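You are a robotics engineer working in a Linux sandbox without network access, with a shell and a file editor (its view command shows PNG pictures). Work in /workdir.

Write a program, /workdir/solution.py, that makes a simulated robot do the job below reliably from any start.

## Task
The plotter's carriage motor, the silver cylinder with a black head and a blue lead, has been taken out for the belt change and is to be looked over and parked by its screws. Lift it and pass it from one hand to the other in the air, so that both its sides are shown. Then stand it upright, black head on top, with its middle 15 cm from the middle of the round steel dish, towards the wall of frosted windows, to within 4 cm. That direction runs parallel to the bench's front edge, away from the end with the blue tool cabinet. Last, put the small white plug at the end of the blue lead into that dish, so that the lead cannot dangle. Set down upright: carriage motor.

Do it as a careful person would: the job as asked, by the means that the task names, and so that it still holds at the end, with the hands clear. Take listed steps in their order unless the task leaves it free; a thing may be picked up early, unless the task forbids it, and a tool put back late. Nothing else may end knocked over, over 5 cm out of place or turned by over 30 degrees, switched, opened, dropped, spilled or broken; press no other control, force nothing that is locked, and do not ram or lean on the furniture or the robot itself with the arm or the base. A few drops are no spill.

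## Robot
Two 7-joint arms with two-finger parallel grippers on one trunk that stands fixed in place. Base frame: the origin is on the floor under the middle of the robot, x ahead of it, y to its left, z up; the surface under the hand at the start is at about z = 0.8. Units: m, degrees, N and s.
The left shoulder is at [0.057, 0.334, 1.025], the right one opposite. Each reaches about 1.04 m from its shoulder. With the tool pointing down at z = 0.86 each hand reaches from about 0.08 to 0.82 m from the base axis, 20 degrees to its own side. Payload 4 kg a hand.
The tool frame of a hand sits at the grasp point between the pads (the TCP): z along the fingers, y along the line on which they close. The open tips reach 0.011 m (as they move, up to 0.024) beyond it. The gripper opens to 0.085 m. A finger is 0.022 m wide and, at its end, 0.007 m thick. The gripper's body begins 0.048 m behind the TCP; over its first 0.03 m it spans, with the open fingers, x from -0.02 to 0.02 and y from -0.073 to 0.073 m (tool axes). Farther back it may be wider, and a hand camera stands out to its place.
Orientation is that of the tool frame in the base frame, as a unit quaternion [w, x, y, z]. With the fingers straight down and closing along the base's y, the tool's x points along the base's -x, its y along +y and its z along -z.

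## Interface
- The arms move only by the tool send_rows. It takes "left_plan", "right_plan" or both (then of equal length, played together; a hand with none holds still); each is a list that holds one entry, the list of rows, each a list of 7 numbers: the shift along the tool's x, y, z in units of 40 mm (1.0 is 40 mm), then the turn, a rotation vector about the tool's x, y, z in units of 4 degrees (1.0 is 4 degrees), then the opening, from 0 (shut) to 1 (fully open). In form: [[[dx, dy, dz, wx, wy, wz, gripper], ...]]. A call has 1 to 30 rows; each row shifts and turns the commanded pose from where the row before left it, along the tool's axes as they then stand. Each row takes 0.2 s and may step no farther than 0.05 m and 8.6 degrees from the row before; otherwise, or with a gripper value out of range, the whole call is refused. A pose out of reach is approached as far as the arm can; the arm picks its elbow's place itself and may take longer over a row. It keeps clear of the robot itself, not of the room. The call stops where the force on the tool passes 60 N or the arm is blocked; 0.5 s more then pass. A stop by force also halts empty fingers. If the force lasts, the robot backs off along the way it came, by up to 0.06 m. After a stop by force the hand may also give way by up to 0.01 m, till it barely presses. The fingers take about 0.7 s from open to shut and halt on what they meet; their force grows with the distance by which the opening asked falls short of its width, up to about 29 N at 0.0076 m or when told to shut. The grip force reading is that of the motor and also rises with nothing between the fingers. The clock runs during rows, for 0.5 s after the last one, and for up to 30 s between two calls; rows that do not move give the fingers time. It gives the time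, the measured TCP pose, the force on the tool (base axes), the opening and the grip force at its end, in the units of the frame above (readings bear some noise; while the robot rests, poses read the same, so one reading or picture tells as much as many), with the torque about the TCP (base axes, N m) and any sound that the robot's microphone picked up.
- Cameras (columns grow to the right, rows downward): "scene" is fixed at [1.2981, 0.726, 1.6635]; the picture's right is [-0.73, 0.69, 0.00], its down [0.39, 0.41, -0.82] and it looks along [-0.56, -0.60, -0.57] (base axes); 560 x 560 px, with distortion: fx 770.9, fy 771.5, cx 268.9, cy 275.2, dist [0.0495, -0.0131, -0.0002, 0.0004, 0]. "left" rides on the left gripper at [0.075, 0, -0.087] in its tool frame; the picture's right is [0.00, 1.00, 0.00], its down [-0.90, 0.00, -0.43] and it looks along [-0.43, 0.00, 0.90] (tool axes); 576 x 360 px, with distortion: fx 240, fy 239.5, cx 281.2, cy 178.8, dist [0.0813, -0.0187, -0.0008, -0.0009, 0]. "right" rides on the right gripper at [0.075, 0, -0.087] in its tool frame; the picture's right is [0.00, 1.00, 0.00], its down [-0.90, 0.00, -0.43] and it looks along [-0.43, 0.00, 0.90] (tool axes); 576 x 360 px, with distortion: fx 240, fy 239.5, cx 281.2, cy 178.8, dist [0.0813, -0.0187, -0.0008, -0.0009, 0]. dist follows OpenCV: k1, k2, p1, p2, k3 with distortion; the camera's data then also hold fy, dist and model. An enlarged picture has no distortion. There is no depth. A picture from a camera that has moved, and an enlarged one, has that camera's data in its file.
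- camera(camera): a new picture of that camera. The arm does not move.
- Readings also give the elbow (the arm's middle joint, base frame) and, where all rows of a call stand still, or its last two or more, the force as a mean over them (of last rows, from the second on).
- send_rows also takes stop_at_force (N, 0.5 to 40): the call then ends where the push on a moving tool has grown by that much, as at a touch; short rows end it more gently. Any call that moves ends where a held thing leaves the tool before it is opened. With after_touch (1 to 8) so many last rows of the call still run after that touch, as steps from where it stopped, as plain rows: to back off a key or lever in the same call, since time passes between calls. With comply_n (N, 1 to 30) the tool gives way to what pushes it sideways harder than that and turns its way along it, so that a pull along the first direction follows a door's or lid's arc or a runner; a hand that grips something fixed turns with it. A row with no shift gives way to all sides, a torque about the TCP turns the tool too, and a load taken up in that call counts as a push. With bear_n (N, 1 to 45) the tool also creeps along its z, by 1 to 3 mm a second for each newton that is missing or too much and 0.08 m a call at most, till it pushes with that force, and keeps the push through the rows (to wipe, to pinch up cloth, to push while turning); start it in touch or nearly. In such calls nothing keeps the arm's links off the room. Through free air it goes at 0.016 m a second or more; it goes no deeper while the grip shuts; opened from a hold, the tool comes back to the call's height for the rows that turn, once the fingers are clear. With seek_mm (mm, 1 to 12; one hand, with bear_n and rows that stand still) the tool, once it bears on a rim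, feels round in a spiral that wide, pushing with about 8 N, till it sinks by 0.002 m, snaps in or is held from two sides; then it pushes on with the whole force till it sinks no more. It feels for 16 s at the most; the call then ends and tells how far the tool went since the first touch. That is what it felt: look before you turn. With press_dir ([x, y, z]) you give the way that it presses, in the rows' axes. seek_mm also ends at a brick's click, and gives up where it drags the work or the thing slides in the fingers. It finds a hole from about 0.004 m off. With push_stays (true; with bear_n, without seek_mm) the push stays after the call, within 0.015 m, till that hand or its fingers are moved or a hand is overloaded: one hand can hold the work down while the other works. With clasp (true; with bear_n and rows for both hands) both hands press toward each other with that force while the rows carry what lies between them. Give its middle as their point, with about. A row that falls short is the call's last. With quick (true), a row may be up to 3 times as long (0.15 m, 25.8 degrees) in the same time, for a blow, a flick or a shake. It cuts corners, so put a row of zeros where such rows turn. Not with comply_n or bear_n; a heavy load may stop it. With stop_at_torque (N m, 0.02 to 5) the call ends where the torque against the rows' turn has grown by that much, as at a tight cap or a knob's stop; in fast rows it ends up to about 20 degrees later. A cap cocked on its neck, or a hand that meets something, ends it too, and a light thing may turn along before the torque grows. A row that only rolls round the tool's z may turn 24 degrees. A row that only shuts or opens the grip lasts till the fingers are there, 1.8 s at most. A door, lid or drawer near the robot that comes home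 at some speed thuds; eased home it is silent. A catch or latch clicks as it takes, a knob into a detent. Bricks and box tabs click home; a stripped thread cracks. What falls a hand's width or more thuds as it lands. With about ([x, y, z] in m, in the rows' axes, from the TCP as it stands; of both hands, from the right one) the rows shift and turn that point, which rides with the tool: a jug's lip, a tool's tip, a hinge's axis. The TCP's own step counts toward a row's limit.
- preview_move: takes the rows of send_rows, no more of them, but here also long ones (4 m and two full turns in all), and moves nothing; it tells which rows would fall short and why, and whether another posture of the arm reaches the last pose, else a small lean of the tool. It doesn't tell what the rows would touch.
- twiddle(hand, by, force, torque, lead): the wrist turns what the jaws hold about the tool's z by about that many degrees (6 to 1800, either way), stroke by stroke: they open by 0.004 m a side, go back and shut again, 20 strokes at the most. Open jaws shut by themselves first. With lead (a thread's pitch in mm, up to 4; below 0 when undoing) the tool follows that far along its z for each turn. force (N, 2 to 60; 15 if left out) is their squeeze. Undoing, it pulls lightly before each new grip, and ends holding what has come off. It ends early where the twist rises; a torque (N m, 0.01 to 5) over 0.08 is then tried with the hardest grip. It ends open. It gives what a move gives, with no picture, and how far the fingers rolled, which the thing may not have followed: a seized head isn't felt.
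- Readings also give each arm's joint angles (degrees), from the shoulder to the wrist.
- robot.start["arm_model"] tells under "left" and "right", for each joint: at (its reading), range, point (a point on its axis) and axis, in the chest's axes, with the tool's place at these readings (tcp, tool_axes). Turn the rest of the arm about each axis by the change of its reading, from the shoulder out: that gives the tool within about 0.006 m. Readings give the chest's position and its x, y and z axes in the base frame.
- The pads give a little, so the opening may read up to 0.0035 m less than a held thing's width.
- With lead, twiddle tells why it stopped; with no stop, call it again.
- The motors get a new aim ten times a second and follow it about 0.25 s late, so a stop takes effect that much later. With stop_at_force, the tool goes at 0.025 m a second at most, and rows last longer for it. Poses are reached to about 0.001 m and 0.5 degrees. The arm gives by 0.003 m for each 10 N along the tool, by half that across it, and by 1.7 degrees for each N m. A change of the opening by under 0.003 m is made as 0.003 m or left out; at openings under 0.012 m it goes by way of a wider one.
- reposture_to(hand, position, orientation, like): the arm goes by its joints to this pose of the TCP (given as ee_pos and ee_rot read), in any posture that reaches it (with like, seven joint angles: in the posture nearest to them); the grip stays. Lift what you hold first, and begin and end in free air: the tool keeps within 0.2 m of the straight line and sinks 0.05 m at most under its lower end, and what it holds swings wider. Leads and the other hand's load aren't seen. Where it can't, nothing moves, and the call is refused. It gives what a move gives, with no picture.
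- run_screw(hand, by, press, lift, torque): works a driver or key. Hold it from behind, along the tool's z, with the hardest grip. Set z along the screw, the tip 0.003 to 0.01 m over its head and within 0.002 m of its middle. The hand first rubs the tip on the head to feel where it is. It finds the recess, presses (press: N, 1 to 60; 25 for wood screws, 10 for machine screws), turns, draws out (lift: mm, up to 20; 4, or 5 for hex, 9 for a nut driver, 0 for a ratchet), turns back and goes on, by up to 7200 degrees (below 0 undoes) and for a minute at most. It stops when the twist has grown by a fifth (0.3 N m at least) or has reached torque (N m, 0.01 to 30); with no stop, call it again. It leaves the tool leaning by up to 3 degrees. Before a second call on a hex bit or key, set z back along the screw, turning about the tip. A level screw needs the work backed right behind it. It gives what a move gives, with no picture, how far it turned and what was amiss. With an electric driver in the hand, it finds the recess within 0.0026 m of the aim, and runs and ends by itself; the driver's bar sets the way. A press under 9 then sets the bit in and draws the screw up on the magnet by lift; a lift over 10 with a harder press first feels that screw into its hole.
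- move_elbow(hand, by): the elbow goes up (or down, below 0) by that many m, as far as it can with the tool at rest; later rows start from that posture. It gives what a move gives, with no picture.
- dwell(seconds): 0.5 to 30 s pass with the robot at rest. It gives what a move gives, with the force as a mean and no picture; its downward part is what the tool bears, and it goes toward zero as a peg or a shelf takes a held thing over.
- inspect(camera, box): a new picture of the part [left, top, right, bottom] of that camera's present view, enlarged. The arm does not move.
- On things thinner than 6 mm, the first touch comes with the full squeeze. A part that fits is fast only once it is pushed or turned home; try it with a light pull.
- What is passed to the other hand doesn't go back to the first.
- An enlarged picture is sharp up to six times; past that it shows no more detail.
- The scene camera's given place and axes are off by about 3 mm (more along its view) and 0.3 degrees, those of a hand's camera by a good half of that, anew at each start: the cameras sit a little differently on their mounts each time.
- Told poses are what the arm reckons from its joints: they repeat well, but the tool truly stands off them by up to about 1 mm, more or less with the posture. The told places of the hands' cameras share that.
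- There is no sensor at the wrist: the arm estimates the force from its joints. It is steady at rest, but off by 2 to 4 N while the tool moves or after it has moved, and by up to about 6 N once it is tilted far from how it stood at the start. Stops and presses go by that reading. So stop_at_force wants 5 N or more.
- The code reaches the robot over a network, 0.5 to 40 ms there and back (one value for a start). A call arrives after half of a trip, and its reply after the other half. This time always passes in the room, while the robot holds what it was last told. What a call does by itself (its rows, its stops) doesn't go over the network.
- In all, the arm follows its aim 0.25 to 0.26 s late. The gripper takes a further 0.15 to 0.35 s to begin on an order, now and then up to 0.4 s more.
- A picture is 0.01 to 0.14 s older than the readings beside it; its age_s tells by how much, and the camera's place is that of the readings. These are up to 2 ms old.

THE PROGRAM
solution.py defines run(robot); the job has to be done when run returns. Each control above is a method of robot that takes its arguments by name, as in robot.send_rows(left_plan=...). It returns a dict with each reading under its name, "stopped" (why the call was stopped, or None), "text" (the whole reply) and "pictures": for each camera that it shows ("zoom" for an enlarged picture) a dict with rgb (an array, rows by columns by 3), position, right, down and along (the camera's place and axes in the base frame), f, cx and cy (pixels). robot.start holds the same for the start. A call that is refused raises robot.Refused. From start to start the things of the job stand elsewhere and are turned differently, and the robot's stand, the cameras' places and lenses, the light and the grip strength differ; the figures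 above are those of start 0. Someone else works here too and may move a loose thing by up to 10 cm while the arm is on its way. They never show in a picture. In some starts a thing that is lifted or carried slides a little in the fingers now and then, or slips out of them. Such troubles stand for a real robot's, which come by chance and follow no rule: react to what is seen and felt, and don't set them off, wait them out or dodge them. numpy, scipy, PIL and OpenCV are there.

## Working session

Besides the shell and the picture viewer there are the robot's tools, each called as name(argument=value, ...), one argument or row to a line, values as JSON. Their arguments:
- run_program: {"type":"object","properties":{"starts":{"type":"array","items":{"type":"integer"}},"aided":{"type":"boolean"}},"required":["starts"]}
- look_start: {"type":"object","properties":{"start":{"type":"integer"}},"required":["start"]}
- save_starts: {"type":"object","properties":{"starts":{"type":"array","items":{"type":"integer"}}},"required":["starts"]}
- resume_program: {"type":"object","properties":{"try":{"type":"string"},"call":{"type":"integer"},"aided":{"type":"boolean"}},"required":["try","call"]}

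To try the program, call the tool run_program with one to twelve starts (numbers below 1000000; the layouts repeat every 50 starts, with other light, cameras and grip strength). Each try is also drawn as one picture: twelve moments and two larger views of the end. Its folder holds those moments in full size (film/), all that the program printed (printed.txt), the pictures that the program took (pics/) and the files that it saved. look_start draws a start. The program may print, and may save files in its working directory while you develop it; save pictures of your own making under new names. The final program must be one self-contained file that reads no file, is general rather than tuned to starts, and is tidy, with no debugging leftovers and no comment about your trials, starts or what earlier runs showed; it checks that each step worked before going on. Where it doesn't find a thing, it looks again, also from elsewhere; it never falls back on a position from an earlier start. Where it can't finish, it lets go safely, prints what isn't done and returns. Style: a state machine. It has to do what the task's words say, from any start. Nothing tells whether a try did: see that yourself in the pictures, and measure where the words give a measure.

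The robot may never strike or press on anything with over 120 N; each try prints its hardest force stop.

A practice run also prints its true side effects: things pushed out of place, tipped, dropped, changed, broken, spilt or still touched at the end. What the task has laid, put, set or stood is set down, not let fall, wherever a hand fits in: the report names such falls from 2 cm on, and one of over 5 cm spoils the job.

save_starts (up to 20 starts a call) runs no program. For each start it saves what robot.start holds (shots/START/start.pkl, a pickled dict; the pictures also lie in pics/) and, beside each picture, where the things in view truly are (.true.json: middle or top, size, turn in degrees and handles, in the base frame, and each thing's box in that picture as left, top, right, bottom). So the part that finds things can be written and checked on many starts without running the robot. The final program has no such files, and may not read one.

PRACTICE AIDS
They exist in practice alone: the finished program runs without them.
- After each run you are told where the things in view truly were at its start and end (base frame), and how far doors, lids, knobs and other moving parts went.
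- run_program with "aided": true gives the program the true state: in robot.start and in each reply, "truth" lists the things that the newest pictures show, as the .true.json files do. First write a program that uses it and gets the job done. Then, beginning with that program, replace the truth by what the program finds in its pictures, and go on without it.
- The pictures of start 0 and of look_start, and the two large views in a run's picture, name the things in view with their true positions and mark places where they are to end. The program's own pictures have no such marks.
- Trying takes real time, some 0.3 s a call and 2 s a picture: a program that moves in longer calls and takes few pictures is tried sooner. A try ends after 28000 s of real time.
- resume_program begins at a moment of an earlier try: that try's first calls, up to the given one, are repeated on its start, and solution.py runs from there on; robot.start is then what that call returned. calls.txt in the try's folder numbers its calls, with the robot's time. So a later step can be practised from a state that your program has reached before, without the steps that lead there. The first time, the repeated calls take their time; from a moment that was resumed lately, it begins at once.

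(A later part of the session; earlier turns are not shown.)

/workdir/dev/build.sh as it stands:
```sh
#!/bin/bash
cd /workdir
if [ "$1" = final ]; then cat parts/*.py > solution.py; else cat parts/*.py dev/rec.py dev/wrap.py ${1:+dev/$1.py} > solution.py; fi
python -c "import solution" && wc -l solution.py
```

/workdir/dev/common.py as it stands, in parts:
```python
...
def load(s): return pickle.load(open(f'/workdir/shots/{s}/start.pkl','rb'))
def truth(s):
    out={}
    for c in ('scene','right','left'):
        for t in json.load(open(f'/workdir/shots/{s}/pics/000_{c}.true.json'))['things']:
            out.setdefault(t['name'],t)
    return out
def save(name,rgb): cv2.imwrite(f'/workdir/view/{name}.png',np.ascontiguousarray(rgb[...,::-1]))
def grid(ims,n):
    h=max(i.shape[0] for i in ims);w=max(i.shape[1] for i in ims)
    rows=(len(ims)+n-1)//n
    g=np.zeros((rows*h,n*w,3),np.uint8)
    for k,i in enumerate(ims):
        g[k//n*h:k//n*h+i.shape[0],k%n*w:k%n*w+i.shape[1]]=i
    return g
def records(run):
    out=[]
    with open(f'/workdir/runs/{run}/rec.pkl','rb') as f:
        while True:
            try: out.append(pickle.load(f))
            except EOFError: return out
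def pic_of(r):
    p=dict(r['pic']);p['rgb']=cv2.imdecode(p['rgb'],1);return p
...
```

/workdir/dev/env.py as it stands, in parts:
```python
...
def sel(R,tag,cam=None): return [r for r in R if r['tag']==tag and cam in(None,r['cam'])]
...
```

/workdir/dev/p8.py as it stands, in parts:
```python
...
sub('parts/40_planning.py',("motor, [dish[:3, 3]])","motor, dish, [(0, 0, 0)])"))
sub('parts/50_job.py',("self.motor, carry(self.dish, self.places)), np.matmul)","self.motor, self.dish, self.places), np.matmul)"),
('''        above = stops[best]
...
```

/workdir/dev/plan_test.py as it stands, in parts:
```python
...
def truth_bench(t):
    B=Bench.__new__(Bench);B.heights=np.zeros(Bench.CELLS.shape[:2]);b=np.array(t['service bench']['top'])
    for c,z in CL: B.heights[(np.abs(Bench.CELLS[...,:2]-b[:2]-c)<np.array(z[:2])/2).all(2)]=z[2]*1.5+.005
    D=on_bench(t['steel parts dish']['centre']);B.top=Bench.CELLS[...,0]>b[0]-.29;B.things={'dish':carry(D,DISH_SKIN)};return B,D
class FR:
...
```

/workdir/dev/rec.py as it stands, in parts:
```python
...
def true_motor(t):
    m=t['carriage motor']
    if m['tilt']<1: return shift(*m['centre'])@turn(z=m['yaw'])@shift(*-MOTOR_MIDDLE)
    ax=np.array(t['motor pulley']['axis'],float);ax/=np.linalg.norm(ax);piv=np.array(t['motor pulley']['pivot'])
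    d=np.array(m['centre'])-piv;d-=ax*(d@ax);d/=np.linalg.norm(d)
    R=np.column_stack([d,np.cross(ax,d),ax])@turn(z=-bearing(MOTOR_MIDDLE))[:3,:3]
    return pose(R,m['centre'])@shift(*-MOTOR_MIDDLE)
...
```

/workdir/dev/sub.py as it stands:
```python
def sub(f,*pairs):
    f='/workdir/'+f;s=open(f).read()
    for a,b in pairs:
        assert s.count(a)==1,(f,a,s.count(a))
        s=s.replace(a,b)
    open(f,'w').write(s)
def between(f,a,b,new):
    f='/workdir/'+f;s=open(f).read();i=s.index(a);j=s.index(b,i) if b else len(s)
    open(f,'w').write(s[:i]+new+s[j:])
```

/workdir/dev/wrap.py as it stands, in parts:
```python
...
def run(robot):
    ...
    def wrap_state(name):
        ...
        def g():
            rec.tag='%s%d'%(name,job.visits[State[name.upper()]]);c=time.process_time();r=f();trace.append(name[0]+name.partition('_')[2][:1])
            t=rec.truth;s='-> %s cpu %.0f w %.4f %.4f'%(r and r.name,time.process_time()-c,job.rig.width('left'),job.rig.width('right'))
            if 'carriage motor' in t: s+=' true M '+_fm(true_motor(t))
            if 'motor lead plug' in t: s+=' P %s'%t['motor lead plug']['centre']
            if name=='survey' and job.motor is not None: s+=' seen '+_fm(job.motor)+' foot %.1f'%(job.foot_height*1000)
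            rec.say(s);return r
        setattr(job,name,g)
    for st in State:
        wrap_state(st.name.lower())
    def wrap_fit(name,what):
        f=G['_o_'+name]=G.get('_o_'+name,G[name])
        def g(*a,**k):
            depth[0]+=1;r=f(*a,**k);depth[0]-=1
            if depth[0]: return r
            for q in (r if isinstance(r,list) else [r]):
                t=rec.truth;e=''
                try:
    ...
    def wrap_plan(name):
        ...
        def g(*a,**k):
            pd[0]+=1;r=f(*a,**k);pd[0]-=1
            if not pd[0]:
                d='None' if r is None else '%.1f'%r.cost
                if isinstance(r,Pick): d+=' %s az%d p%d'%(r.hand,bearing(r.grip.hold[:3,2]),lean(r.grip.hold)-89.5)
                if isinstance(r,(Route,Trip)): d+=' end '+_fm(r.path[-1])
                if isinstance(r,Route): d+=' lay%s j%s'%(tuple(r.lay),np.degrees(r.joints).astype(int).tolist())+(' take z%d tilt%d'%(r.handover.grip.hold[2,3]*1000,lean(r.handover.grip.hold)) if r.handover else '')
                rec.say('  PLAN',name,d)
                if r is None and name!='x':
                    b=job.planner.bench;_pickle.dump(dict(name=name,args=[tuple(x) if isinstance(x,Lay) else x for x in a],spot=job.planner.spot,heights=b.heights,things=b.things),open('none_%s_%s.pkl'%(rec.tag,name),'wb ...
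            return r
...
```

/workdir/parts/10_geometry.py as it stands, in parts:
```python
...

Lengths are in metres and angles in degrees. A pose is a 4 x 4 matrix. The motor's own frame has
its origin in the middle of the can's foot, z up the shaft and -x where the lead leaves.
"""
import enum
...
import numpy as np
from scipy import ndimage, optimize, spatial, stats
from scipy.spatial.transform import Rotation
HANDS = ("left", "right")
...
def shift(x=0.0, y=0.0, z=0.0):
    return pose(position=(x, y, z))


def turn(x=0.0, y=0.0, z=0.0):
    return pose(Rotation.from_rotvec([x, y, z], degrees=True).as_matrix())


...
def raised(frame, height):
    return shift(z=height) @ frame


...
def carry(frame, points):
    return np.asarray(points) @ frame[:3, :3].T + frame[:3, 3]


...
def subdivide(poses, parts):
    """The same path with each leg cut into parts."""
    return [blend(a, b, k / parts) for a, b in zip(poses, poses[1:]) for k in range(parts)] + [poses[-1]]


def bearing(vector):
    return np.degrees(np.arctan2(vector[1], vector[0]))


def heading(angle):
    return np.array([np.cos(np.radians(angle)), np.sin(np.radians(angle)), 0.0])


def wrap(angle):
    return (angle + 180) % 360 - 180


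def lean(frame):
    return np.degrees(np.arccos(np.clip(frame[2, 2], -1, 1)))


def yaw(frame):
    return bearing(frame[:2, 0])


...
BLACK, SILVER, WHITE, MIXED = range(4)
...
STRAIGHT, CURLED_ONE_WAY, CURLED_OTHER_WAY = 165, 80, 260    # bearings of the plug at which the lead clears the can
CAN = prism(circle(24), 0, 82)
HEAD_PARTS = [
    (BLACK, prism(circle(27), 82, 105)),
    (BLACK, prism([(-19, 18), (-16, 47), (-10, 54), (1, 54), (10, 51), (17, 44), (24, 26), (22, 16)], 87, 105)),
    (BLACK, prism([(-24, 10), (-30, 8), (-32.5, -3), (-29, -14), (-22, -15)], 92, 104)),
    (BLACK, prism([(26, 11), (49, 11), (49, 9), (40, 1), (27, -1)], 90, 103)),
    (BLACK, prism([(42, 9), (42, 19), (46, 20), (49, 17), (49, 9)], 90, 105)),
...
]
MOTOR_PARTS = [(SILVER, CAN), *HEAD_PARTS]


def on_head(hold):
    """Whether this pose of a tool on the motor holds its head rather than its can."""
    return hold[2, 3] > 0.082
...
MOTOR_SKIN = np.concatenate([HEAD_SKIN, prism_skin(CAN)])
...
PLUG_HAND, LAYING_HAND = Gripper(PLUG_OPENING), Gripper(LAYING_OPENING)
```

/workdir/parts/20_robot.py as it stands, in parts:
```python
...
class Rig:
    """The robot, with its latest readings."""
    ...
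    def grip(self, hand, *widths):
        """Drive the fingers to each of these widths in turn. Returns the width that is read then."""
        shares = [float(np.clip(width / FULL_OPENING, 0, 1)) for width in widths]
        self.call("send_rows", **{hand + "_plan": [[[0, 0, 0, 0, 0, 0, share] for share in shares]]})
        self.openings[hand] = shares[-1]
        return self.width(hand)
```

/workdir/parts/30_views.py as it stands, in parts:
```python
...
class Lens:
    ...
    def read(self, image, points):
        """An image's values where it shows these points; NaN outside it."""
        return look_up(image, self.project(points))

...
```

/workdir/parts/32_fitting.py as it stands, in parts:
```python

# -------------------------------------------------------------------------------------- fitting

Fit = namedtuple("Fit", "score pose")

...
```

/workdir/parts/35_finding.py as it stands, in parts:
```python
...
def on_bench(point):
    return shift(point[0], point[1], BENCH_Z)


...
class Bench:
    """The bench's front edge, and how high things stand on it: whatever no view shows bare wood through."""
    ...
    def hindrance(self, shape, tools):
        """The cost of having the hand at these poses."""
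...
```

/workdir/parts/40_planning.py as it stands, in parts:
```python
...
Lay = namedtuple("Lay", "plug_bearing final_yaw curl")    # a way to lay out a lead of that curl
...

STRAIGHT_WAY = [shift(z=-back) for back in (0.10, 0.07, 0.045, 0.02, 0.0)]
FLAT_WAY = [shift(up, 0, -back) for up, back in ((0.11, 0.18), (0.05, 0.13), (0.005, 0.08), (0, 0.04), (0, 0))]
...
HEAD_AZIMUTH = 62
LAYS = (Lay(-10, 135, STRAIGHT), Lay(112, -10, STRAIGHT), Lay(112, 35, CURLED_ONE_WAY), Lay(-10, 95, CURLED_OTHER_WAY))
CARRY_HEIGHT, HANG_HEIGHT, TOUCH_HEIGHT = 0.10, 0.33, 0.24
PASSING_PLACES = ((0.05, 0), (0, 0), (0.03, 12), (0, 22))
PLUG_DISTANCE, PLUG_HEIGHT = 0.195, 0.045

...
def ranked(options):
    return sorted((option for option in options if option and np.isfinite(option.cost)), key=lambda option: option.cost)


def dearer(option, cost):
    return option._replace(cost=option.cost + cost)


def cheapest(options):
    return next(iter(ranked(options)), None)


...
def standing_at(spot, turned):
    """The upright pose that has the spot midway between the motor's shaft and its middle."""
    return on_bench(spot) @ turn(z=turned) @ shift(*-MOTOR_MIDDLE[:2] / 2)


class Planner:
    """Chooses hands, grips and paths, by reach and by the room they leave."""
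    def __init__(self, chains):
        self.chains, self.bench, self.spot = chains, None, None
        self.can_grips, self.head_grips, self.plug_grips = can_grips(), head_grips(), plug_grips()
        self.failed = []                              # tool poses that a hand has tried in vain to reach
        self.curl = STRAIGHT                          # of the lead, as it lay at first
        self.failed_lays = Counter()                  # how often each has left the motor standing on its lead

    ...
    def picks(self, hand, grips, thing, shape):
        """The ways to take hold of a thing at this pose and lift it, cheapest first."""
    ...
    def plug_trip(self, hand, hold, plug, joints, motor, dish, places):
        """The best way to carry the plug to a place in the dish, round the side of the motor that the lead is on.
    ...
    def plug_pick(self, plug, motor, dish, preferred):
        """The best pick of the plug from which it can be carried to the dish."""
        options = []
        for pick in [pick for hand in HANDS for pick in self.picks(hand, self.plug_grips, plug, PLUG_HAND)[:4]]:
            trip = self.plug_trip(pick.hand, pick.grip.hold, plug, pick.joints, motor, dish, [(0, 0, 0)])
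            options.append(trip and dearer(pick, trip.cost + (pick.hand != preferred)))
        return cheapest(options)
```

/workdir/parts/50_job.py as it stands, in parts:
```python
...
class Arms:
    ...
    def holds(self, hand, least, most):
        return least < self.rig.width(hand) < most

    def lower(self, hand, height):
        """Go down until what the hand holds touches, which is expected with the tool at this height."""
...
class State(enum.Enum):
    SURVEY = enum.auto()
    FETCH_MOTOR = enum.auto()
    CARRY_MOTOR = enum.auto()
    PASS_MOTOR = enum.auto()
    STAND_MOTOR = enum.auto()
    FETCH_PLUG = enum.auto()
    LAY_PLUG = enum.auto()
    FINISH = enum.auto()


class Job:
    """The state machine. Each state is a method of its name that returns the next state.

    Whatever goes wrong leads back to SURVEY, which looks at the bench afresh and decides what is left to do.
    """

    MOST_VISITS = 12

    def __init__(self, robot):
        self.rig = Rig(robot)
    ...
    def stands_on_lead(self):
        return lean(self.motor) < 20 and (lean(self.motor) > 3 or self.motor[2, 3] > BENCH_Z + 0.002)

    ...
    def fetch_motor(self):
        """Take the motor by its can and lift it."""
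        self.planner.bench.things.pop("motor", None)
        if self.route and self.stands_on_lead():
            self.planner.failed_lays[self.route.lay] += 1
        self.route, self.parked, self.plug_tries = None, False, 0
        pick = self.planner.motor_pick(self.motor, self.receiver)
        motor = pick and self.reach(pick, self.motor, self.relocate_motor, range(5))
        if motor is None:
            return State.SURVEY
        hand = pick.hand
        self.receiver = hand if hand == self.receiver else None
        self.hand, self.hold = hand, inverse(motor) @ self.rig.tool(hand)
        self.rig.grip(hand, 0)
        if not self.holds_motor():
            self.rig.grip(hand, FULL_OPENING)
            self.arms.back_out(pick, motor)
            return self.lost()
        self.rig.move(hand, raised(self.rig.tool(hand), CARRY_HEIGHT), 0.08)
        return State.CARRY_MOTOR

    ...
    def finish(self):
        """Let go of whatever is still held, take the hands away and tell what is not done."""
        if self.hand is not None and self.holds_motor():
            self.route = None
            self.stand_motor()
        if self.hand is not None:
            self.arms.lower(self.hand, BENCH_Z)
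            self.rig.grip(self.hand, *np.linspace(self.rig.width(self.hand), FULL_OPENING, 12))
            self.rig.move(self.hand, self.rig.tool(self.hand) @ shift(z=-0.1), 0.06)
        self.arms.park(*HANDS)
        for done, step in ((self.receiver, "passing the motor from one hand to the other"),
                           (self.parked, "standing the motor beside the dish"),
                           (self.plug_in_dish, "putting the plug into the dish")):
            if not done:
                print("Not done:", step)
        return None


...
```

```bash
cd /workdir; grep -H "POSTURE\|PREVIEW\|REFUSED\|other arm" runs/021_*/log.txt | cut -c5-170 | head -30; echo; grep -v "candidates\|fit_standing\|fit_resting\|fit_dish\|fit_held" runs/021_start38/log.txt | cut -c1-170 | head -28;echo; grep -v "candidates\|fit_standing\|fit_resting\|fit_dish" runs/021_start8/log.txt | cut -c1-170 | head -22; grep -H "plug_trip\|plug_pick" runs/021*/log.txt | cut -c5-120
```

```text
/021_start13/log.txt:21.1 survey1 POSTURE right [68, -25, 82, 108, -16, 59, 75] [0.006, -0.4939, 1.409]
/021_start13/log.txt:45.6 fetch_motor1 POSTURE right [103, -11, 97, 98, -24, 54, 59] [0.089, -0.3999, 1.4391]
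/021_start14/log.txt:25.9 survey1 POSTURE right [140, -32, 120, 72, 0, 59, 44] [0.238, -0.461, 1.383]
/021_start14/log.txt:40.5 fetch_motor1 POSTURE right [140, -32, 120, 72, 0, 59, 44] [0.237, -0.4611, 1.3841]
/021_start35/log.txt:254.0 survey3 POSTURE right [-13, -19, -83, 109, 8, 39, -42] [-0.085, -0.309, 1.4188]
/021_start37/log.txt:27.2 survey1 POSTURE right [140, -32, 119, 72, 1, 58, 43] [0.239, -0.458, 1.384]
/021_start8/log.txt:66.9 fetch_motor1 POSTURE right [9, 77, -15, 58, 65, -39, -32] [0.4659, -0.273, 1.1199]

28.5 survey1 -> FETCH_MOTOR cpu 8 w 0.0852 0.0852 true M [848, -1, 800] y13 t0 P [0.758, -0.166, 0.806] seen [851, 2, 800] y13 t0 foot 799.6
28.5 fetch_motor1   PLAN motor_pick 2.9 right az19 p18
73.9 fetch_motor1 -> CARRY_MOTOR cpu 19 w 0.0852 0.0475 true M [848, 0, 900] y13 t0 P [0.758, -0.166, 0.807]
73.9 carry_motor1   PLAN route_to_pass 2.6 end [620, 50, 900] y0 t12 lay(112, -10, 165) j[98, 70, 61, 134, -20, -51, -46] take z97 tilt180
88.0 carry_motor1 -> PASS_MOTOR cpu 1 w 0.0852 0.0475 true M [617, 46, 899] y1 t12 P [0.532, 0.227, 0.811]
123.7 pass_motor1 -> STAND_MOTOR cpu 1 w 0.0592 0.0848 true M [618, 45, 896] y0 t12 P [0.529, 0.235, 0.806]
123.7 stand_motor1   PLAN stand 0.1 end [624, 17, 800] y-15 t0
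132.8 stand_motor1 STOPPED send_rows stopped in row 8 (left hand): the force on the tool changed by as much as was asked; the commanded pose now li
139.9 stand_motor1 -> SURVEY cpu 1 w 0.0788 0.0848 true M [616, 11, 800] y-17 t0 P [0.528, 0.237, 0.806]
167.5 survey2    fit_plug 0.65 [528, 240, 800] y132 t0 err(0,3,0 t0 y88)
167.5 survey2    fit_plug 0.43 [533, 242, 800] y136 t0 err(5,5,0 t0 y92)
167.5 survey2 -> FETCH_PLUG cpu 7 w 0.0852 0.0848 true M [616, 11, 800] y-17 t0 P [0.528, 0.237, 0.806] seen [619, 14, 800] y-16 t0 foot 799.6
167.5 fetch_plug1   PLAN plug_pick None
167.5 fetch_plug1 -> FETCH_MOTOR cpu 0 w 0.0852 0.0848 true M [616, 11, 800] y-17 t0 P [0.528, 0.237, 0.806]
167.5 fetch_motor2   PLAN motor_pick 0.4 left az20 p27
196.1 fetch_motor2 -> CARRY_MOTOR cpu 1 w 0.0475 0.0848 true M [616, 11, 899] y-17 t0 P [0.527, 0.235, 0.806]
196.1 carry_motor2   PLAN route_to_stand 0.3 end [613, 68, 900] y-15 t0 lay(112, -10, 165) j[46, 35, -16, 124, -77, -63, 26]
207.8 carry_motor2 -> STAND_MOTOR cpu 1 w 0.0475 0.0848 true M [609, 67, 900] y-10 t2 P [0.553, 0.202, 0.807]
207.8 stand_motor2   PLAN stand 0.1 end [624, 16, 800] y-15 t0
216.2 stand_motor2 STOPPED send_rows stopped in row 8 (left hand): the force on the tool changed by as much as was asked; the commanded pose now li
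223.3 stand_motor2 -> SURVEY cpu 1 w 0.0679 0.0848 true M [621, 18, 800] y-15 t0 P [0.553, 0.194, 0.806]
255.4 survey3    fit_plug 0.63 [554, 195, 800] y-12 t0 err(1,1,0 t0 y-162)
255.4 survey3    fit_plug 0.36 [558, 200, 800] y-17 t0 err(5,6,0 t0 y-168)
255.4 survey3 -> FETCH_PLUG cpu 8 w 0.0848 0.0848 true M [621, 18, 800] y-15 t0 P [0.553, 0.194, 0.806] seen [624, 19, 800] y-14 t0 foot 799.6
255.4 fetch_plug2   PLAN plug_pick 2.7 right az0 p75
269.4 fetch_plug2    fit_plug 0.66 [554, 195, 800] y-15 t0 err(1,1,0 t0 y-166)
272.1 fetch_plug2    fit_plug 0.66 [553, 196, 800] y-10 t0 err(0,2,0 t0 y-160)
278.4 fetch_plug2 -> LAY_PLUG cpu 1 w 0.0848 0.0115 true M [621, 18, 800] y-15 t0 P [0.554, 0.195, 0.852]

28.6 survey1 -> FETCH_MOTOR cpu 7 w 0.0853 0.0853 true M [863, 85, 800] y70 t0 P [0.799, 0.175, 0.806] seen [864, 85, 800] y70 t0 foot 801.4
28.6 fetch_motor1   PLAN motor_pick 3.4 right az-10 p12
66.9 fetch_motor1 POSTURE right [9, 77, -15, 58, 65, -39, -32] [0.4659, -0.273, 1.1199]
69.2 fetch_motor1 -> CARRY_MOTOR cpu 10 w 0.0853 0.0476 true M [862, 84, 896] y66 t0 P [0.798, 0.179, 0.808]
69.2 carry_motor1    fit_held_motor 0.37 [863, 86, 899] y64 t1 err(0,1,3 t1 y-1)
69.2 carry_motor1   PLAN route_to_pass 1.3 end [611, 116, 900] y59 t0 lay(112, 35, 80) j[47, 46, 28, 133, 24, -82, -20] take z97 tilt167
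84.4 carry_motor1 -> PASS_MOTOR cpu 1 w 0.0853 0.0473 true M [610, 116, 890] y60 t1 P [0.546, 0.285, 0.809]
84.4 pass_motor1    fit_held_motor 0.57 [611, 116, 892] y57 t1 err(-0,-0,2 t1 y-3)
84.4 pass_motor1 -> CARRY_MOTOR cpu 0 w 0.0853 0.0473 true M [610, 116, 890] y60 t1 P [0.546, 0.285, 0.809]
84.4 carry_motor2    fit_held_motor 0.59 [611, 117, 892] y57 t1 err(-0,-0,2 t1 y-3)
84.4 carry_motor2   PLAN route_to_pass None
84.4 carry_motor2   PLAN route_to_stand 0.6 end [611, 116, 900] y29 t0 lay(112, 35, 80) j[84, 44, 34, 127, -35, -48, -11]
87.6 carry_motor2 -> STAND_MOTOR cpu 1 w 0.0853 0.0473 true M [611, 115, 898] y33 t1 P [0.544, 0.284, 0.809]
87.6 stand_motor1    fit_held_motor 0.66 [611, 115, 900] y30 t1 err(0,0,2 t0 y-3)
87.6 stand_motor1   PLAN stand 0.4 end [629, 61, 800] y29 t0
90.5 stand_motor1    fit_held_motor 0.65 [618, 89, 860] y29 t0 err(1,0,2 t0 y-0)
96.8 stand_motor1 STOPPED send_rows stopped in row 7 (right hand): the force on the tool changed by as much as was asked; the commanded pose now l
104.0 stand_motor1 -> SURVEY cpu 1 w 0.0853 0.0679 true M [628, 61, 800] y29 t0 P [0.543, 0.279, 0.806]
133.4 survey2 -> FETCH_MOTOR cpu 6 w 0.0853 0.0853 true M [628, 61, 800] y29 t0 P [0.543, 0.279, 0.806] seen [629, 62, 800] y30 t0 foot 801.4
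133.4 fetch_motor2   PLAN motor_pick 1.0 right az59 p27
178.8 fetch_motor2 -> CARRY_MOTOR cpu 10 w 0.0853 0.0476 true M [627, 62, 899] y29 t0 P [0.552, 0.262, 0.807]
178.8 carry_motor3    fit_held_motor 0.50 [631, 58, 902] y29 t2 err(1,-0,2 t2 y-0)
/021_start10/log.txt:164.4 fetch_plug1   PLAN plug_pick 2.5 right az180 p75
/021_start10/log.txt:191.9 lay_plug1   PLAN plug_trip 0.7 end [615, -114, 815] y-151 t0
/021_start13/log.txt:164.8 fetch_plug1   PLAN plug_pick 2.2 right az180 p90
/021_start13/log.txt:193.7 lay_plug1   PLAN plug_trip 0.9 end [600, -182, 815] y-79 t0
/021_start14/log.txt:160.7 fetch_plug1   PLAN plug_pick 1.3 left az0 p90
/021_start14/log.txt:185.6 lay_plug1   PLAN plug_trip 0.9 end [566, -114, 815] y-146 t0
/021_start35/log.txt:167.1 fetch_plug1   PLAN plug_pick 4.9 left az180 p60
/021_start35/log.txt:198.6 lay_plug1   PLAN plug_trip 2.3 end [565, -64, 815] y139 t0
/021_start37/log.txt:167.7 fetch_plug1   PLAN plug_pick 4.9 right az0 p48
/021_start37/log.txt:202.4 lay_plug1   PLAN plug_trip 2.4 end [600, -129, 815] y-31 t0
/021_start38/log.txt:167.5 fetch_plug1   PLAN plug_pick None
/021_start38/log.txt:255.4 fetch_plug2   PLAN plug_pick 2.7 right az0 p75
/021_start38/log.txt:278.4 lay_plug1   PLAN plug_trip 0.7 end [651, -128, 815] y-70 t0
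/021_start39/log.txt:163.8 fetch_plug1   PLAN plug_pick 2.1 right az0 p60
/021_start39/log.txt:189.4 lay_plug1   PLAN plug_trip 0.9 end [651, -130, 815] y-40 t0
/021_start8/log.txt:278.0 fetch_plug1   PLAN plug_pick 1.5 left az180 p90
/021_start8/log.txt:308.8 lay_plug1   PLAN plug_trip 1.2 end [618, -63, 815] y-148 t0
```

```bash
cd /workdir/dev; cat > e16.py <<'E'
from plan_test import *
run=sys.argv[1];d=pickle.load(open(glob.glob(f'/workdir/runs/{run}/none_*plug_pick.pkl')[0],'rb'))
rig=Rig(FR(load(int(run.split('start')[1])%50)));pl=Planner(rig.chains);B=Bench.__new__(Bench);B.heights=d['heights'];B.things=d['things'];pl.bench=B;pl.spot=d['spot']
plug,motor,dish,pref=d['args']
for h in HANDS:
    for p in pl.picks(h,pl.plug_grips,plug,PLUG_HAND):
        t=pl.plug_trip(h,p.grip.hold,plug,p.joints,motor,dish,[(0,0,0)])
        print(h,'az%d p%d'%(bearing(p.grip.hold[:3,2]),lean(p.grip.hold)-89.5),round(p.cost,1),np.degrees(p.joints).round(),t and (round(t.cost,1),yaw(t.path[-1])))
print([round(B.hindrance(PLUG_HAND,subdivide([plug@g.hold@s for s in g.way],2)),1) for g in pl.plug_grips])
im=np.clip(B.heights*2500,0,255).astype(np.uint8);im=np.dstack([im]*3)
for T,c in((plug,(255,0,0)),(motor,(0,255,0)),(dish,(0,0,255))): i=((T[:2,3]-B.CELLS[0,0,:2])/0.01).round().astype(int);im[i[0],i[1]]=c
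R=sel(records(run),'survey2')
save('a',grid([cv2.resize(im[::-1,::-1],None,fx=4,fy=4,interpolation=0),pic_of(R[5])['rgb']],2))
E
python e16.py 021_start38
```

```text
left az180 p90 0.3 [  1.  39. -15.  98.  13.  46.  25.] None
left az180 p90 0.3 [   8.   38.   -5.   98.    4.   45. -146.] None
left az0 p90 0.3 [   8.   38.   -5.   98.    4.   45. -146.] None
left az0 p90 0.3 [  1.  39. -15.  98.  13.  46.  25.] None
left az180 p75 0.6 [-10.  34. -19. 111.   2.  25.  40.] (np.float64(1.7), np.float64(-167.33865002011018))
left az180 p75 0.6 [  -0.   33.   -5.  111.  -18.   26. -121.] (np.float64(3.6), np.float64(132.66134997988982))
left az0 p75 0.9 [  8.  46. -14.  82.  18.  67.  19.] (np.float64(1.2), np.float64(-47.338650020110194))
left az180 p60 0.9 [-12.  33.  -9. 123. 104. -19. -56.] (np.float64(3.4), np.float64(-147.33865002011015))
left az0 p75 1.0 [   3.   48.  -24.   82. -154.  -69.   13.] (np.float64(1.6), np.float64(-27.338650020110183))
left az180 p60 1.0 [-16.  33. -15. 122. 112. -16. 116.] (np.float64(5.0), np.float64(132.66134997988982))
left az180 p48 1.4 [-27.  39. -19. 129.  72. -26. -13.] None
left az180 p48 1.4 [ -24.   38.  -15.  129. -105.   28.  -17.] None
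left az0 p60 1.7 [ 14.  57. -13.  65.  22.  88.  17.] (np.float64(1.1), np.float64(-47.338650020110194))
left az0 p60 1.9 [  10.   58.  -23.   65. -151.  -90.   12.] (np.float64(1.3), np.float64(-47.33865002011018))
[np.float64(0.3), np.float64(0.3), np.float64(0.3), np.float64(0.3), np.float64(0.3), np.float64(0.3), np.float64(0.3), np.float64(0.3), np.float64(0.4), np.float64(0.4), np.float64(0.4), np.float64(0.4), np.float64(0.4), inf, np.float64(0.4), np.float64(0.4)]
```

View /workdir/view/a.png

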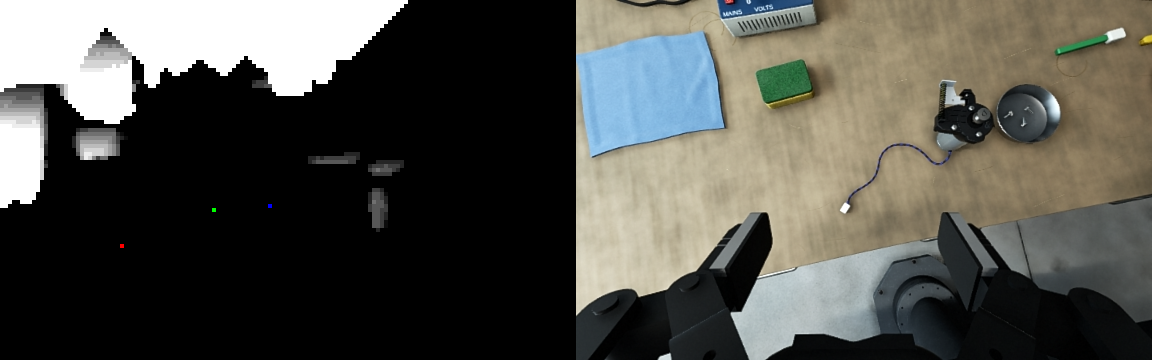

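```bash
cd /workdir/dev; cat > p9.py <<'E'
from sub import *
between('parts/40_planning.py','''        options = []
        for pick in [pick for hand in HANDS for pick in self.picks(hand, self.plug_grips''',None,'''        options = []
        for pick in ranked(dearer(pick, hand != preferred)
                           for hand in HANDS for pick in self.picks(hand, self.plug_grips, plug, PLUG_HAND)):
            if not options or pick.cost + 0.5 < cheapest(options).cost:
                trip = self.plug_trip(pick.hand, pick.grip.hold, plug, pick.joints, motor, dish, [(0, 0, 0)])
                options += [dearer(pick, trip.cost)] if trip else []
        return cheapest(options)
''')
E
python p9.py; cat > e17.py <<'E'
from plan_test import *
# plug picks for the plug poses recorded in runs
for run in sys.argv[1:]:
    s=int(run.split('start')[1])%50;R=records(run);Z=sel(R,'fetch_plug1') or sel(R,'survey2');t=Z[-1]['truth']
    rig=Rig(FR(load(s)));pl=Planner(rig.chains);pl.bench,D=truth_bench(truth(s));M=true_motor(t);pl.bench.things['motor']=carry(M,MOTOR_SKIN)
    import re
    m=re.findall(r'survey2 +fit_plug (\S+) \[(-?\d+), (-?\d+), 800\] y(-?\d+)',open(f'/workdir/runs/{run}/log.txt').read())
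    if not m: continue
    m=max(m);P=shift(int(m[1])/1000,int(m[2])/1000,.8)@turn(z=int(m[3]));t0=time.time()
    for pref in HANDS:
        p=pl.plug_pick(P,M,D,pref);tr=p and pl.plug_trip(p.hand,p.grip.hold,P,p.joints,M,D,[(-.014,.017,0),(.02,0,0),(-.01,-.02,0),(0,0,0)])
        print(run,m[1:],pref,p and (p.hand,round(p.cost,1),int(lean(p.grip.hold)-89.5)),tr and (round(tr.cost,1),int(yaw(tr.path[-1])),((tr.path[-1]-D)[:2,3]*1000).round()),'%.1fs'%(time.time()-t0))
E
OMP_NUM_THREADS=1 python e17.py 021_start38 021_start35 021_start37 021_start10 021_start13 021_start39
```

```text
021_start38 ('528', '240', '132') left ('left', np.float64(2.0), 75) (np.float64(1.2), -48, array([20., -0.])) 1.2s
021_start38 ('528', '240', '132') right ('left', np.float64(3.0), 75) (np.float64(1.2), -48, array([20., -0.])) 2.4s
021_start35 ('776', '64', '105') left ('left', np.float64(3.8), 75) (np.float64(2.0), -155, array([-14.,  17.])) 0.9s
021_start35 ('776', '64', '105') right ('left', np.float64(4.8), 75) (np.float64(2.0), -155, array([-14.,  17.])) 2.0s
021_start37 ('771', '5', '91') left ('right', np.float64(5.6), 48) (np.float64(2.4), -9, array([20.,  0.])) 0.9s
021_start37 ('771', '5', '91') right ('right', np.float64(4.6), 48) (np.float64(2.4), -9, array([20.,  0.])) 1.8s
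021_start10 ('562', '208', '-167') left ('left', np.float64(1.7), 75) (np.float64(0.9), -66, array([20.,  0.])) 1.0s
021_start10 ('562', '208', '-167') right ('right', np.float64(1.5), 75) (np.float64(0.9), -147, array([-14.,  17.])) 1.7s
021_start13 ('520', '150', '171') left ('left', np.float64(1.9), 75) (np.float64(0.9), -69, array([20.,  0.])) 1.0s
021_start13 ('520', '150', '171') right ('right', np.float64(1.2), 90) (np.float64(0.9), -69, array([20.,  0.])) 2.1s
021_start39 ('822', '-11', '25') left ('right', np.float64(3.3), 60) (np.float64(1.0), -35, array([20.,  0.])) 1.2s
021_start39 ('822', '-11', '25') right ('right', np.float64(2.3), 60) (np.float64(1.0), -35, array([20.,  0.])) 2.2s
```

```bash
cd /workdir/dev; cat > e18.py <<'E'
from plan_test import *
for s in (33,38,8,27):
    rig=Rig(FR(load(s)));pl=Planner(rig.chains);pl.bench,D=truth_bench(truth(s));spot=D[:3,3]+(0,.15,0)
    for b,y in ((-10,90),(-35,65)):
        M=standing_at(spot,y);pl.bench.things['motor']=carry(M,MOTOR_SKIN);out=[]
        for dy in (-30,0,30):
            P=on_bench(spot+0.195*heading(b+6))@turn(z=y+10+dy)
            p=pl.plug_pick(P,M,D,'right');out.append(p and '%s %.1f p%d'%(p.hand[0],p.cost,lean(p.grip.hold)-89.5))
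        print(s,b,out)
E
OMP_NUM_THREADS=1 python e18.py
```

```text
33 -10 ['r 4.7 p60', None, 'l 4.2 p60']
33 -35 ['r 2.1 p75', 'r 3.7 p60', 'l 6.6 p48']
38 -10 ['r 4.9 p48', None, 'l 3.7 p60']
38 -35 ['r 1.9 p60', 'r 4.0 p60', 'l 6.9 p48']
8 -10 ['r 4.3 p48', 'l 7.3 p48', 'l 4.8 p60']
8 -35 ['r 2.0 p60', 'r 4.2 p60', 'l 5.6 p48']
27 -10 ['r 2.5 p75', 'l 3.0 p75', 'l 2.5 p75']
27 -35 ['r 1.4 p75', 'r 1.7 p75', 'r 2.5 p75']
```

```bash
cd /workdir/dev; cat > p10.py <<'E'
from sub import *
sub('parts/40_planning.py',("Lay(-10, 95, CURLED_OTHER_WAY)","Lay(-35, 65, CURLED_OTHER_WAY)"),
("# how often each has left the motor standing on its lead","# how often each has had to be done over"))
sub('parts/50_job.py',("if self.route and self.stands_on_lead():","if self.route and (self.parked or self.stands_on_lead()):"))
E
python p10.py; cat > e19.py <<'E'
from env import *
n=0
for run in sorted(glob.glob('/workdir/runs/0*_start*')):
    run=run.split('/')[-1]
    if not os.path.exists(f'/workdir/runs/{run}/rec.pkl'): continue
    try: R=records(run)
    except Exception: continue
    first={};moved={};n+=1
    for r in R:
        early=r['tag'] in('start','survey1','fetch_motor1')
        for k,v in r['truth'].items():
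            if 'centre' not in v or k in('cover screw','motor lead'): continue
            own=any(w in k for w in('motor','mount','spring'))
            if own and not early: continue
            c=np.array(v['centre']);first.setdefault(k,c)
            if np.linalg.norm(c-first[k])>0.012: moved.setdefault(k,(r['tag'],round(r['t']),((c-first[k])*1000).round()))
    if moved: print(run,{k:v for k,v in moved.items() if 'mount' not in k and 'spring' not in k and 'pulley' not in k})
print(n)
E
timeout 570 python e19.py
```

```text
013_start22 {'steel parts dish': ('stand_motor1', 118, array([ 47., -60.,   0.]))}
013_start23 {'steel parts dish': ('stand_motor1', 122, array([ 11., -49.,   0.]))}
014_start24 {'steel parts dish': ('survey2', 137, array([ 10., -11.,   0.]))}
63
```

```bash
cd /workdir; dev/build.sh final; awk 'length>120{print FILENAME":"FNR": "$0}' parts/*.py; python -m pyflakes solution.py 2>&1 | head; python - <<'E'
import ast,re,collections
src=open('/workdir/solution.py').read();t=ast.parse(src)
words=collections.Counter(re.findall(r'[A-Za-z_]\w*',src));names=set()
for n in ast.walk(t):
    if isinstance(n,(ast.FunctionDef,ast.ClassDef)): names.add(n.name)
    if isinstance(n,ast.Name) and isinstance(n.ctx,ast.Store): names.add(n.id)
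    if isinstance(n,ast.Attribute) and isinstance(n.ctx,ast.Store): names.add(n.attr)
    if isinstance(n,ast.alias): names.add(n.asname or n.name)
print([n for n in names if words[n]<2])
for f in ast.walk(t):
    if isinstance(f,ast.FunctionDef):
        used={n.id for n in ast.walk(f) if isinstance(n,ast.Name) and isinstance(n.ctx,ast.Load)}
        st={n.id for n in ast.walk(f) if isinstance(n,ast.Name) and isinstance(n.ctx,ast.Store)}|{a.arg for a in f.args.args}
        if st-used-{'_','self'}: print(f.name,st-used)
E
grep -n "  # " parts/*.py | cut -c1-150
```

```text
1512 solution.py
parts/32_fitting.py:22:         inside, outside = (labels[ndimage.map_coordinates(canvas, (pixels + side * self.normals).T[::-1], order=0, mode="nearest")]
parts/35_finding.py:194:         return near.any() and self.top[near].all() and self.heights[near].max() < self.CELL and min(others, default=1) > radius
parts/40_planning.py:55:                   for height, extra in ((0.097, 0), (0.102, 1)) for camera_up in (False, True) for pitch in (90, 78, 102))
parts/40_planning.py:175:                 end = raised(on_bench(self.spot + distance * outward), CARRY_HEIGHT) @ turn(*tilt * across) @ turn(z=turned)
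python3.13: No module named pyflakes
['fetch_plug', 'fetch_motor', 'lay_plug', 'pass_motor', 'optimize', 'finish', 'carry_motor']
parts/10_geometry.py:115:STRAIGHT, CURLED_ONE_WAY, CURLED_OTHER_WAY = 165, 80, 260    # bearings of the plug at which the lead clears the can
parts/40_planning.py:5:Grip = namedtuple("Grip", "cost hold way")            # a tool pose on a thing, and the offsets that lead in to it
parts/40_planning.py:7:Lay = namedtuple("Lay", "plug_bearing final_yaw curl")    # a way to lay out a lead of that curl
parts/40_planning.py:8:Trip = namedtuple("Trip", "cost path")                # a path holds poses of the thing that is carried
parts/40_planning.py:9:Route = namedtuple("Route", "cost path lay joints handover")    # joints at its end; the other hand's Pick there
parts/40_planning.py:14:CAN_STYLES = ((0.044, 12, 0.012), (0.036, 18, 0.008), (0.032, 27, 0.006))    # height, pitch, distance from the axis
parts/40_planning.py:109:        self.failed = []                              # tool poses that a hand has tried in vain to reach
parts/40_planning.py:110:        self.curl = STRAIGHT                          # of the lead, as it lay at first
parts/40_planning.py:111:        self.failed_lays = Counter()                  # how often each has had to be done over
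parts/50_job.py:7:MOTOR_SEEN, DISH_SEEN, PLUG_SEEN = 0.25, 0.25, 0.35    # the least scores of fits that are believed
parts/50_job.py:8:MOTOR_FOUND, PLAINLY_SEEN = 0.32, 0.38                 # the same in a search, and the score that ends a search
parts/50_job.py:142:        self.motor = self.dish = self.plug = None       # poses, as last seen
parts/50_job.py:143:        self.hand = self.hold = None                    # the hand that holds something, and its pose on that thing
parts/50_job.py:144:        self.receiver = None                            # the hand to which the motor has been passed
parts/50_job.py:145:        self.route = None                               # the route last taken with the motor in hand
parts/50_job.py:146:        self.places = None                              # free places in the dish, in its frame
parts/50_job.py:147:        self.foot_height = np.inf                       # the least height at which the motor's foot has seemed to be
parts/50_job.py:148:        self.plug_tries = 0                             # since the lead was last laid out
parts/50_job.py:163:    # ------------------------------------------------------------------------------- looking
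parts/50_job.py:279:    # -------------------------------------------------------------------------------- states
```

```bash
cd /workdir/dev; sed -i -E 's/\bSTRAIGHT\b/UNCURLED/g; s/CURLED_ONE_WAY/CLOCKWISE/g; s/CURLED_OTHER_WAY/ANTICLOCKWISE/g' ../parts/*.py; cat > p11.py <<'E'
from sub import *
sub('parts/10_geometry.py',("ndimage, optimize, spatial","ndimage, spatial"),
('''UNCURLED, CLOCKWISE, ANTICLOCKWISE = 165, 80, 260    # bearings of the plug at which the lead clears the can
''',''),
('''MOTOR_PARTS = [(SILVER, CAN), *HEAD_PARTS]
''','''MOTOR_PARTS = [(SILVER, CAN), *HEAD_PARTS]

# The lead keeps its curl. Each curl is given as the bearing of the plug at which that lead stays clear of the can.
UNCURLED, CLOCKWISE, ANTICLOCKWISE = 165, 80, 260
'''),
('''Lengths are in metres and angles in degrees. A pose is a 4 x 4 matrix. The motor's own frame has
its origin in the middle of the can's foot, z up the shaft and -x where the lead leaves.
''','''Things are found by fitting their outlines to pictures. The class Job, at the end, is the state machine.

Lengths are in metres and angles in degrees, but joints in radians. A pose is a 4 x 4 matrix. The
motor's own frame has its origin in the middle of the can's foot, z up the shaft and -x where the
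lead leaves. A hold is the pose of a tool in the frame of the thing that it holds.
'''))
sub('parts/32_fitting.py',('''        inside, outside = (labels[ndimage.map_coordinates(canvas, (pixels + side * self.normals).T[::-1], order=0, mode="nearest")]
                           for side in (-1.5, 2.0))
''','''        inside, outside = (labels[ndimage.map_coordinates(canvas, beside.T[::-1], order=0, mode="nearest")]
                           for beside in (pixels - 1.5 * self.normals, pixels + 2 * self.normals))
'''),('''
# -------------------------------------------------------------------------------------- fitting''','''

# -------------------------------------------------------------------------------------- fitting'''))
sub('parts/35_finding.py',('''        return near.any() and self.top[near].all() and self.heights[near].max() < self.CELL and min(others, default=1) > radius
''','''        return (near.any() and self.top[near].all() and self.heights[near].max() < self.CELL
                and min(others, default=np.inf) > radius)
'''))
between('parts/40_planning.py','Grip = namedtuple','STRAIGHT_WAY =','''Grip = namedtuple("Grip", "cost hold way")                    # the way holds the offsets that lead in to the hold
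Pick = namedtuple("Pick", "cost hand grip joints")
Lay = namedtuple("Lay", "plug_bearing final_yaw curl")        # how to lay out a lead of that curl from the spot
Trip = namedtuple("Trip", "cost path")                        # the path holds poses of the thing that is carried
Route = namedtuple("Route", "cost path lay joints handover")  # the joints at its end, and the other hand's Pick there

''')
sub('parts/40_planning.py',
('''CAN_STYLES = ((0.044, 12, 0.012), (0.036, 18, 0.008), (0.032, 27, 0.006))    # height''','''CAN_STYLES = ((0.044, 12, 0.012), (0.036, 18, 0.008), (0.032, 27, 0.006))  # height'''),
('''PASSING_PLACES = ((0.05, 0), (0, 0), (0.03, 12), (0, 22))
''','''PASSING_PLACES = ((0.05, 0), (0, 0), (0.03, 12), (0, 22))  # distance from the spot, tilt
'''),
('''                  for height, extra in ((0.097, 0), (0.102, 1)) for camera_up in (False, True) for pitch in (90, 78, 102))''',
'''                  for height, extra in ((0.097, 0), (0.102, 1))
                  for camera_up in (False, True) for pitch in (90, 78, 102))'''),
('''                end = raised(on_bench(self.spot + distance * outward), CARRY_HEIGHT) @ turn(*tilt * across) @ turn(z=turned)
''','''                place = raised(on_bench(self.spot + distance * outward), CARRY_HEIGHT)
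                end = place @ turn(*tilt * across) @ turn(z=turned)
'''),
('''        self.chains, self.bench, self.spot = chains, None, None
''','''        self.chains, self.bench = chains, None
'''),
('''        self.failed = []                              # tool poses that a hand has tried in vain to reach
        self.curl = UNCURLED                          # of the lead, as it lay at first
        self.failed_lays = Counter()                  # how often each has had to be done over
''','''        self.spot = None              # where the motor is to stand
        self.curl = UNCURLED          # of the lead, as it lies before the motor is lifted
        self.failed = []              # tool poses that a hand could not reach
        self.failed_lays = Counter()  # lays after which the motor has to be stood anew
'''))
between('parts/50_job.py','        self.motor = self.dish = self.plug = None','    # -------------------','''        self.motor = self.dish = self.plug = None  # poses, as last seen
        self.hand = self.hold = None               # the hand that holds something, and its hold
        self.receiver = None                       # the hand to which the motor has been passed
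        self.route = None                          # the route last taken with the motor in hand
        self.places = None                         # free places in the dish, in its frame
        self.foot_height = np.inf                  # the bench's height as the cameras see it, by the motor's foot
        self.plug_tries = 0                        # since the lead was last laid out
        self.parked = self.plug_in_dish = False

    def run(self):
        steps = {State.SURVEY: self.survey, State.FETCH_MOTOR: self.fetch_motor, State.CARRY_MOTOR: self.carry_motor,
                 State.PASS_MOTOR: self.pass_motor, State.STAND_MOTOR: self.stand_motor,
                 State.FETCH_PLUG: self.fetch_plug, State.LAY_PLUG: self.lay_plug, State.FINISH: self.finish}
        state = State.SURVEY
        while state is not State.ENDED:
            self.visits[state] += 1
            if self.visits[state] > self.MOST_VISITS:
                state = State.FINISH
            try:
                state = steps[state]()
            except (self.rig.robot.Refused, ValueError, cv2.error) as trouble:
                print(f"{state.name} failed: {trouble}")
                state = State.ENDED if state is State.FINISH else State.FINISH if self.hand else State.SURVEY
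        self.report()

    def report(self):
        for done, step in ((self.receiver, "passing the motor from one hand to the other"),
                           (self.parked, "standing the motor beside the dish"),
                           (self.plug_in_dish, "putting the plug into the dish")):
            if not done:
                print("Not done:", step)

''')
between('parts/50_job.py','''        for done, step in ((self.receiver, "passing the motor from one hand to the other"),
                           (self.parked, "standing the motor beside the dish"),
                           (self.plug_in_dish, "putting the plug into the dish")):
            if not done:
                print("Not done:", step)
        return None''','\n\ndef run','        return State.ENDED\n')
sub('parts/50_job.py',('''    FINISH = enum.auto()
''','''    FINISH = enum.auto()
    ENDED = enum.auto()
'''),
('''"""Let go of whatever is still held, take the hands away and tell what is not done."""''','''"""Set down whatever is still held and take the hands away."""'''),
("Each state is a method of its name that returns the next state.","Each state has a method that does its step, checks it and returns the next state."),
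('''0.25, 0.25, 0.35    # the least''','''0.25, 0.25, 0.35  # the least'''),
('''0.32, 0.38                 # the same''','''0.32, 0.38               # the same'''))
sub('dev/wrap.py',("        wrap_state(st.name.lower())","        if st is not State.ENDED: wrap_state(st.name.lower())"))
E
python p11.py; cd ..; awk 'length>120{print FILENAME":"FNR": "$0}' parts/*.py; dev/build.sh; tail -22 parts/50_job.py
```

```text
1629 solution.py
                return self.lost()
        self.rig.move(hand, end, 0.025, stop_at_force=6)
        self.rig.grip(hand, *np.linspace(self.rig.width(hand) + 0.004, self.rig.width(hand) + 0.009, 3))
        self.rig.move(hand, way[-1], 0.05)
        self.hand = None
        return State.SURVEY

    def finish(self):
        """Set down whatever is still held and take the hands away."""
        if self.hand is not None and self.holds_motor():
            self.route = None
            self.stand_motor()
        if self.hand is not None:
            self.arms.lower(self.hand, BENCH_Z)
            self.rig.grip(self.hand, *np.linspace(self.rig.width(self.hand), FULL_OPENING, 12))
            self.rig.move(self.hand, self.rig.tool(self.hand) @ shift(z=-0.1), 0.06)
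        self.arms.park(*HANDS)
        return State.ENDED


def run(robot):
    Job(robot).run()
```

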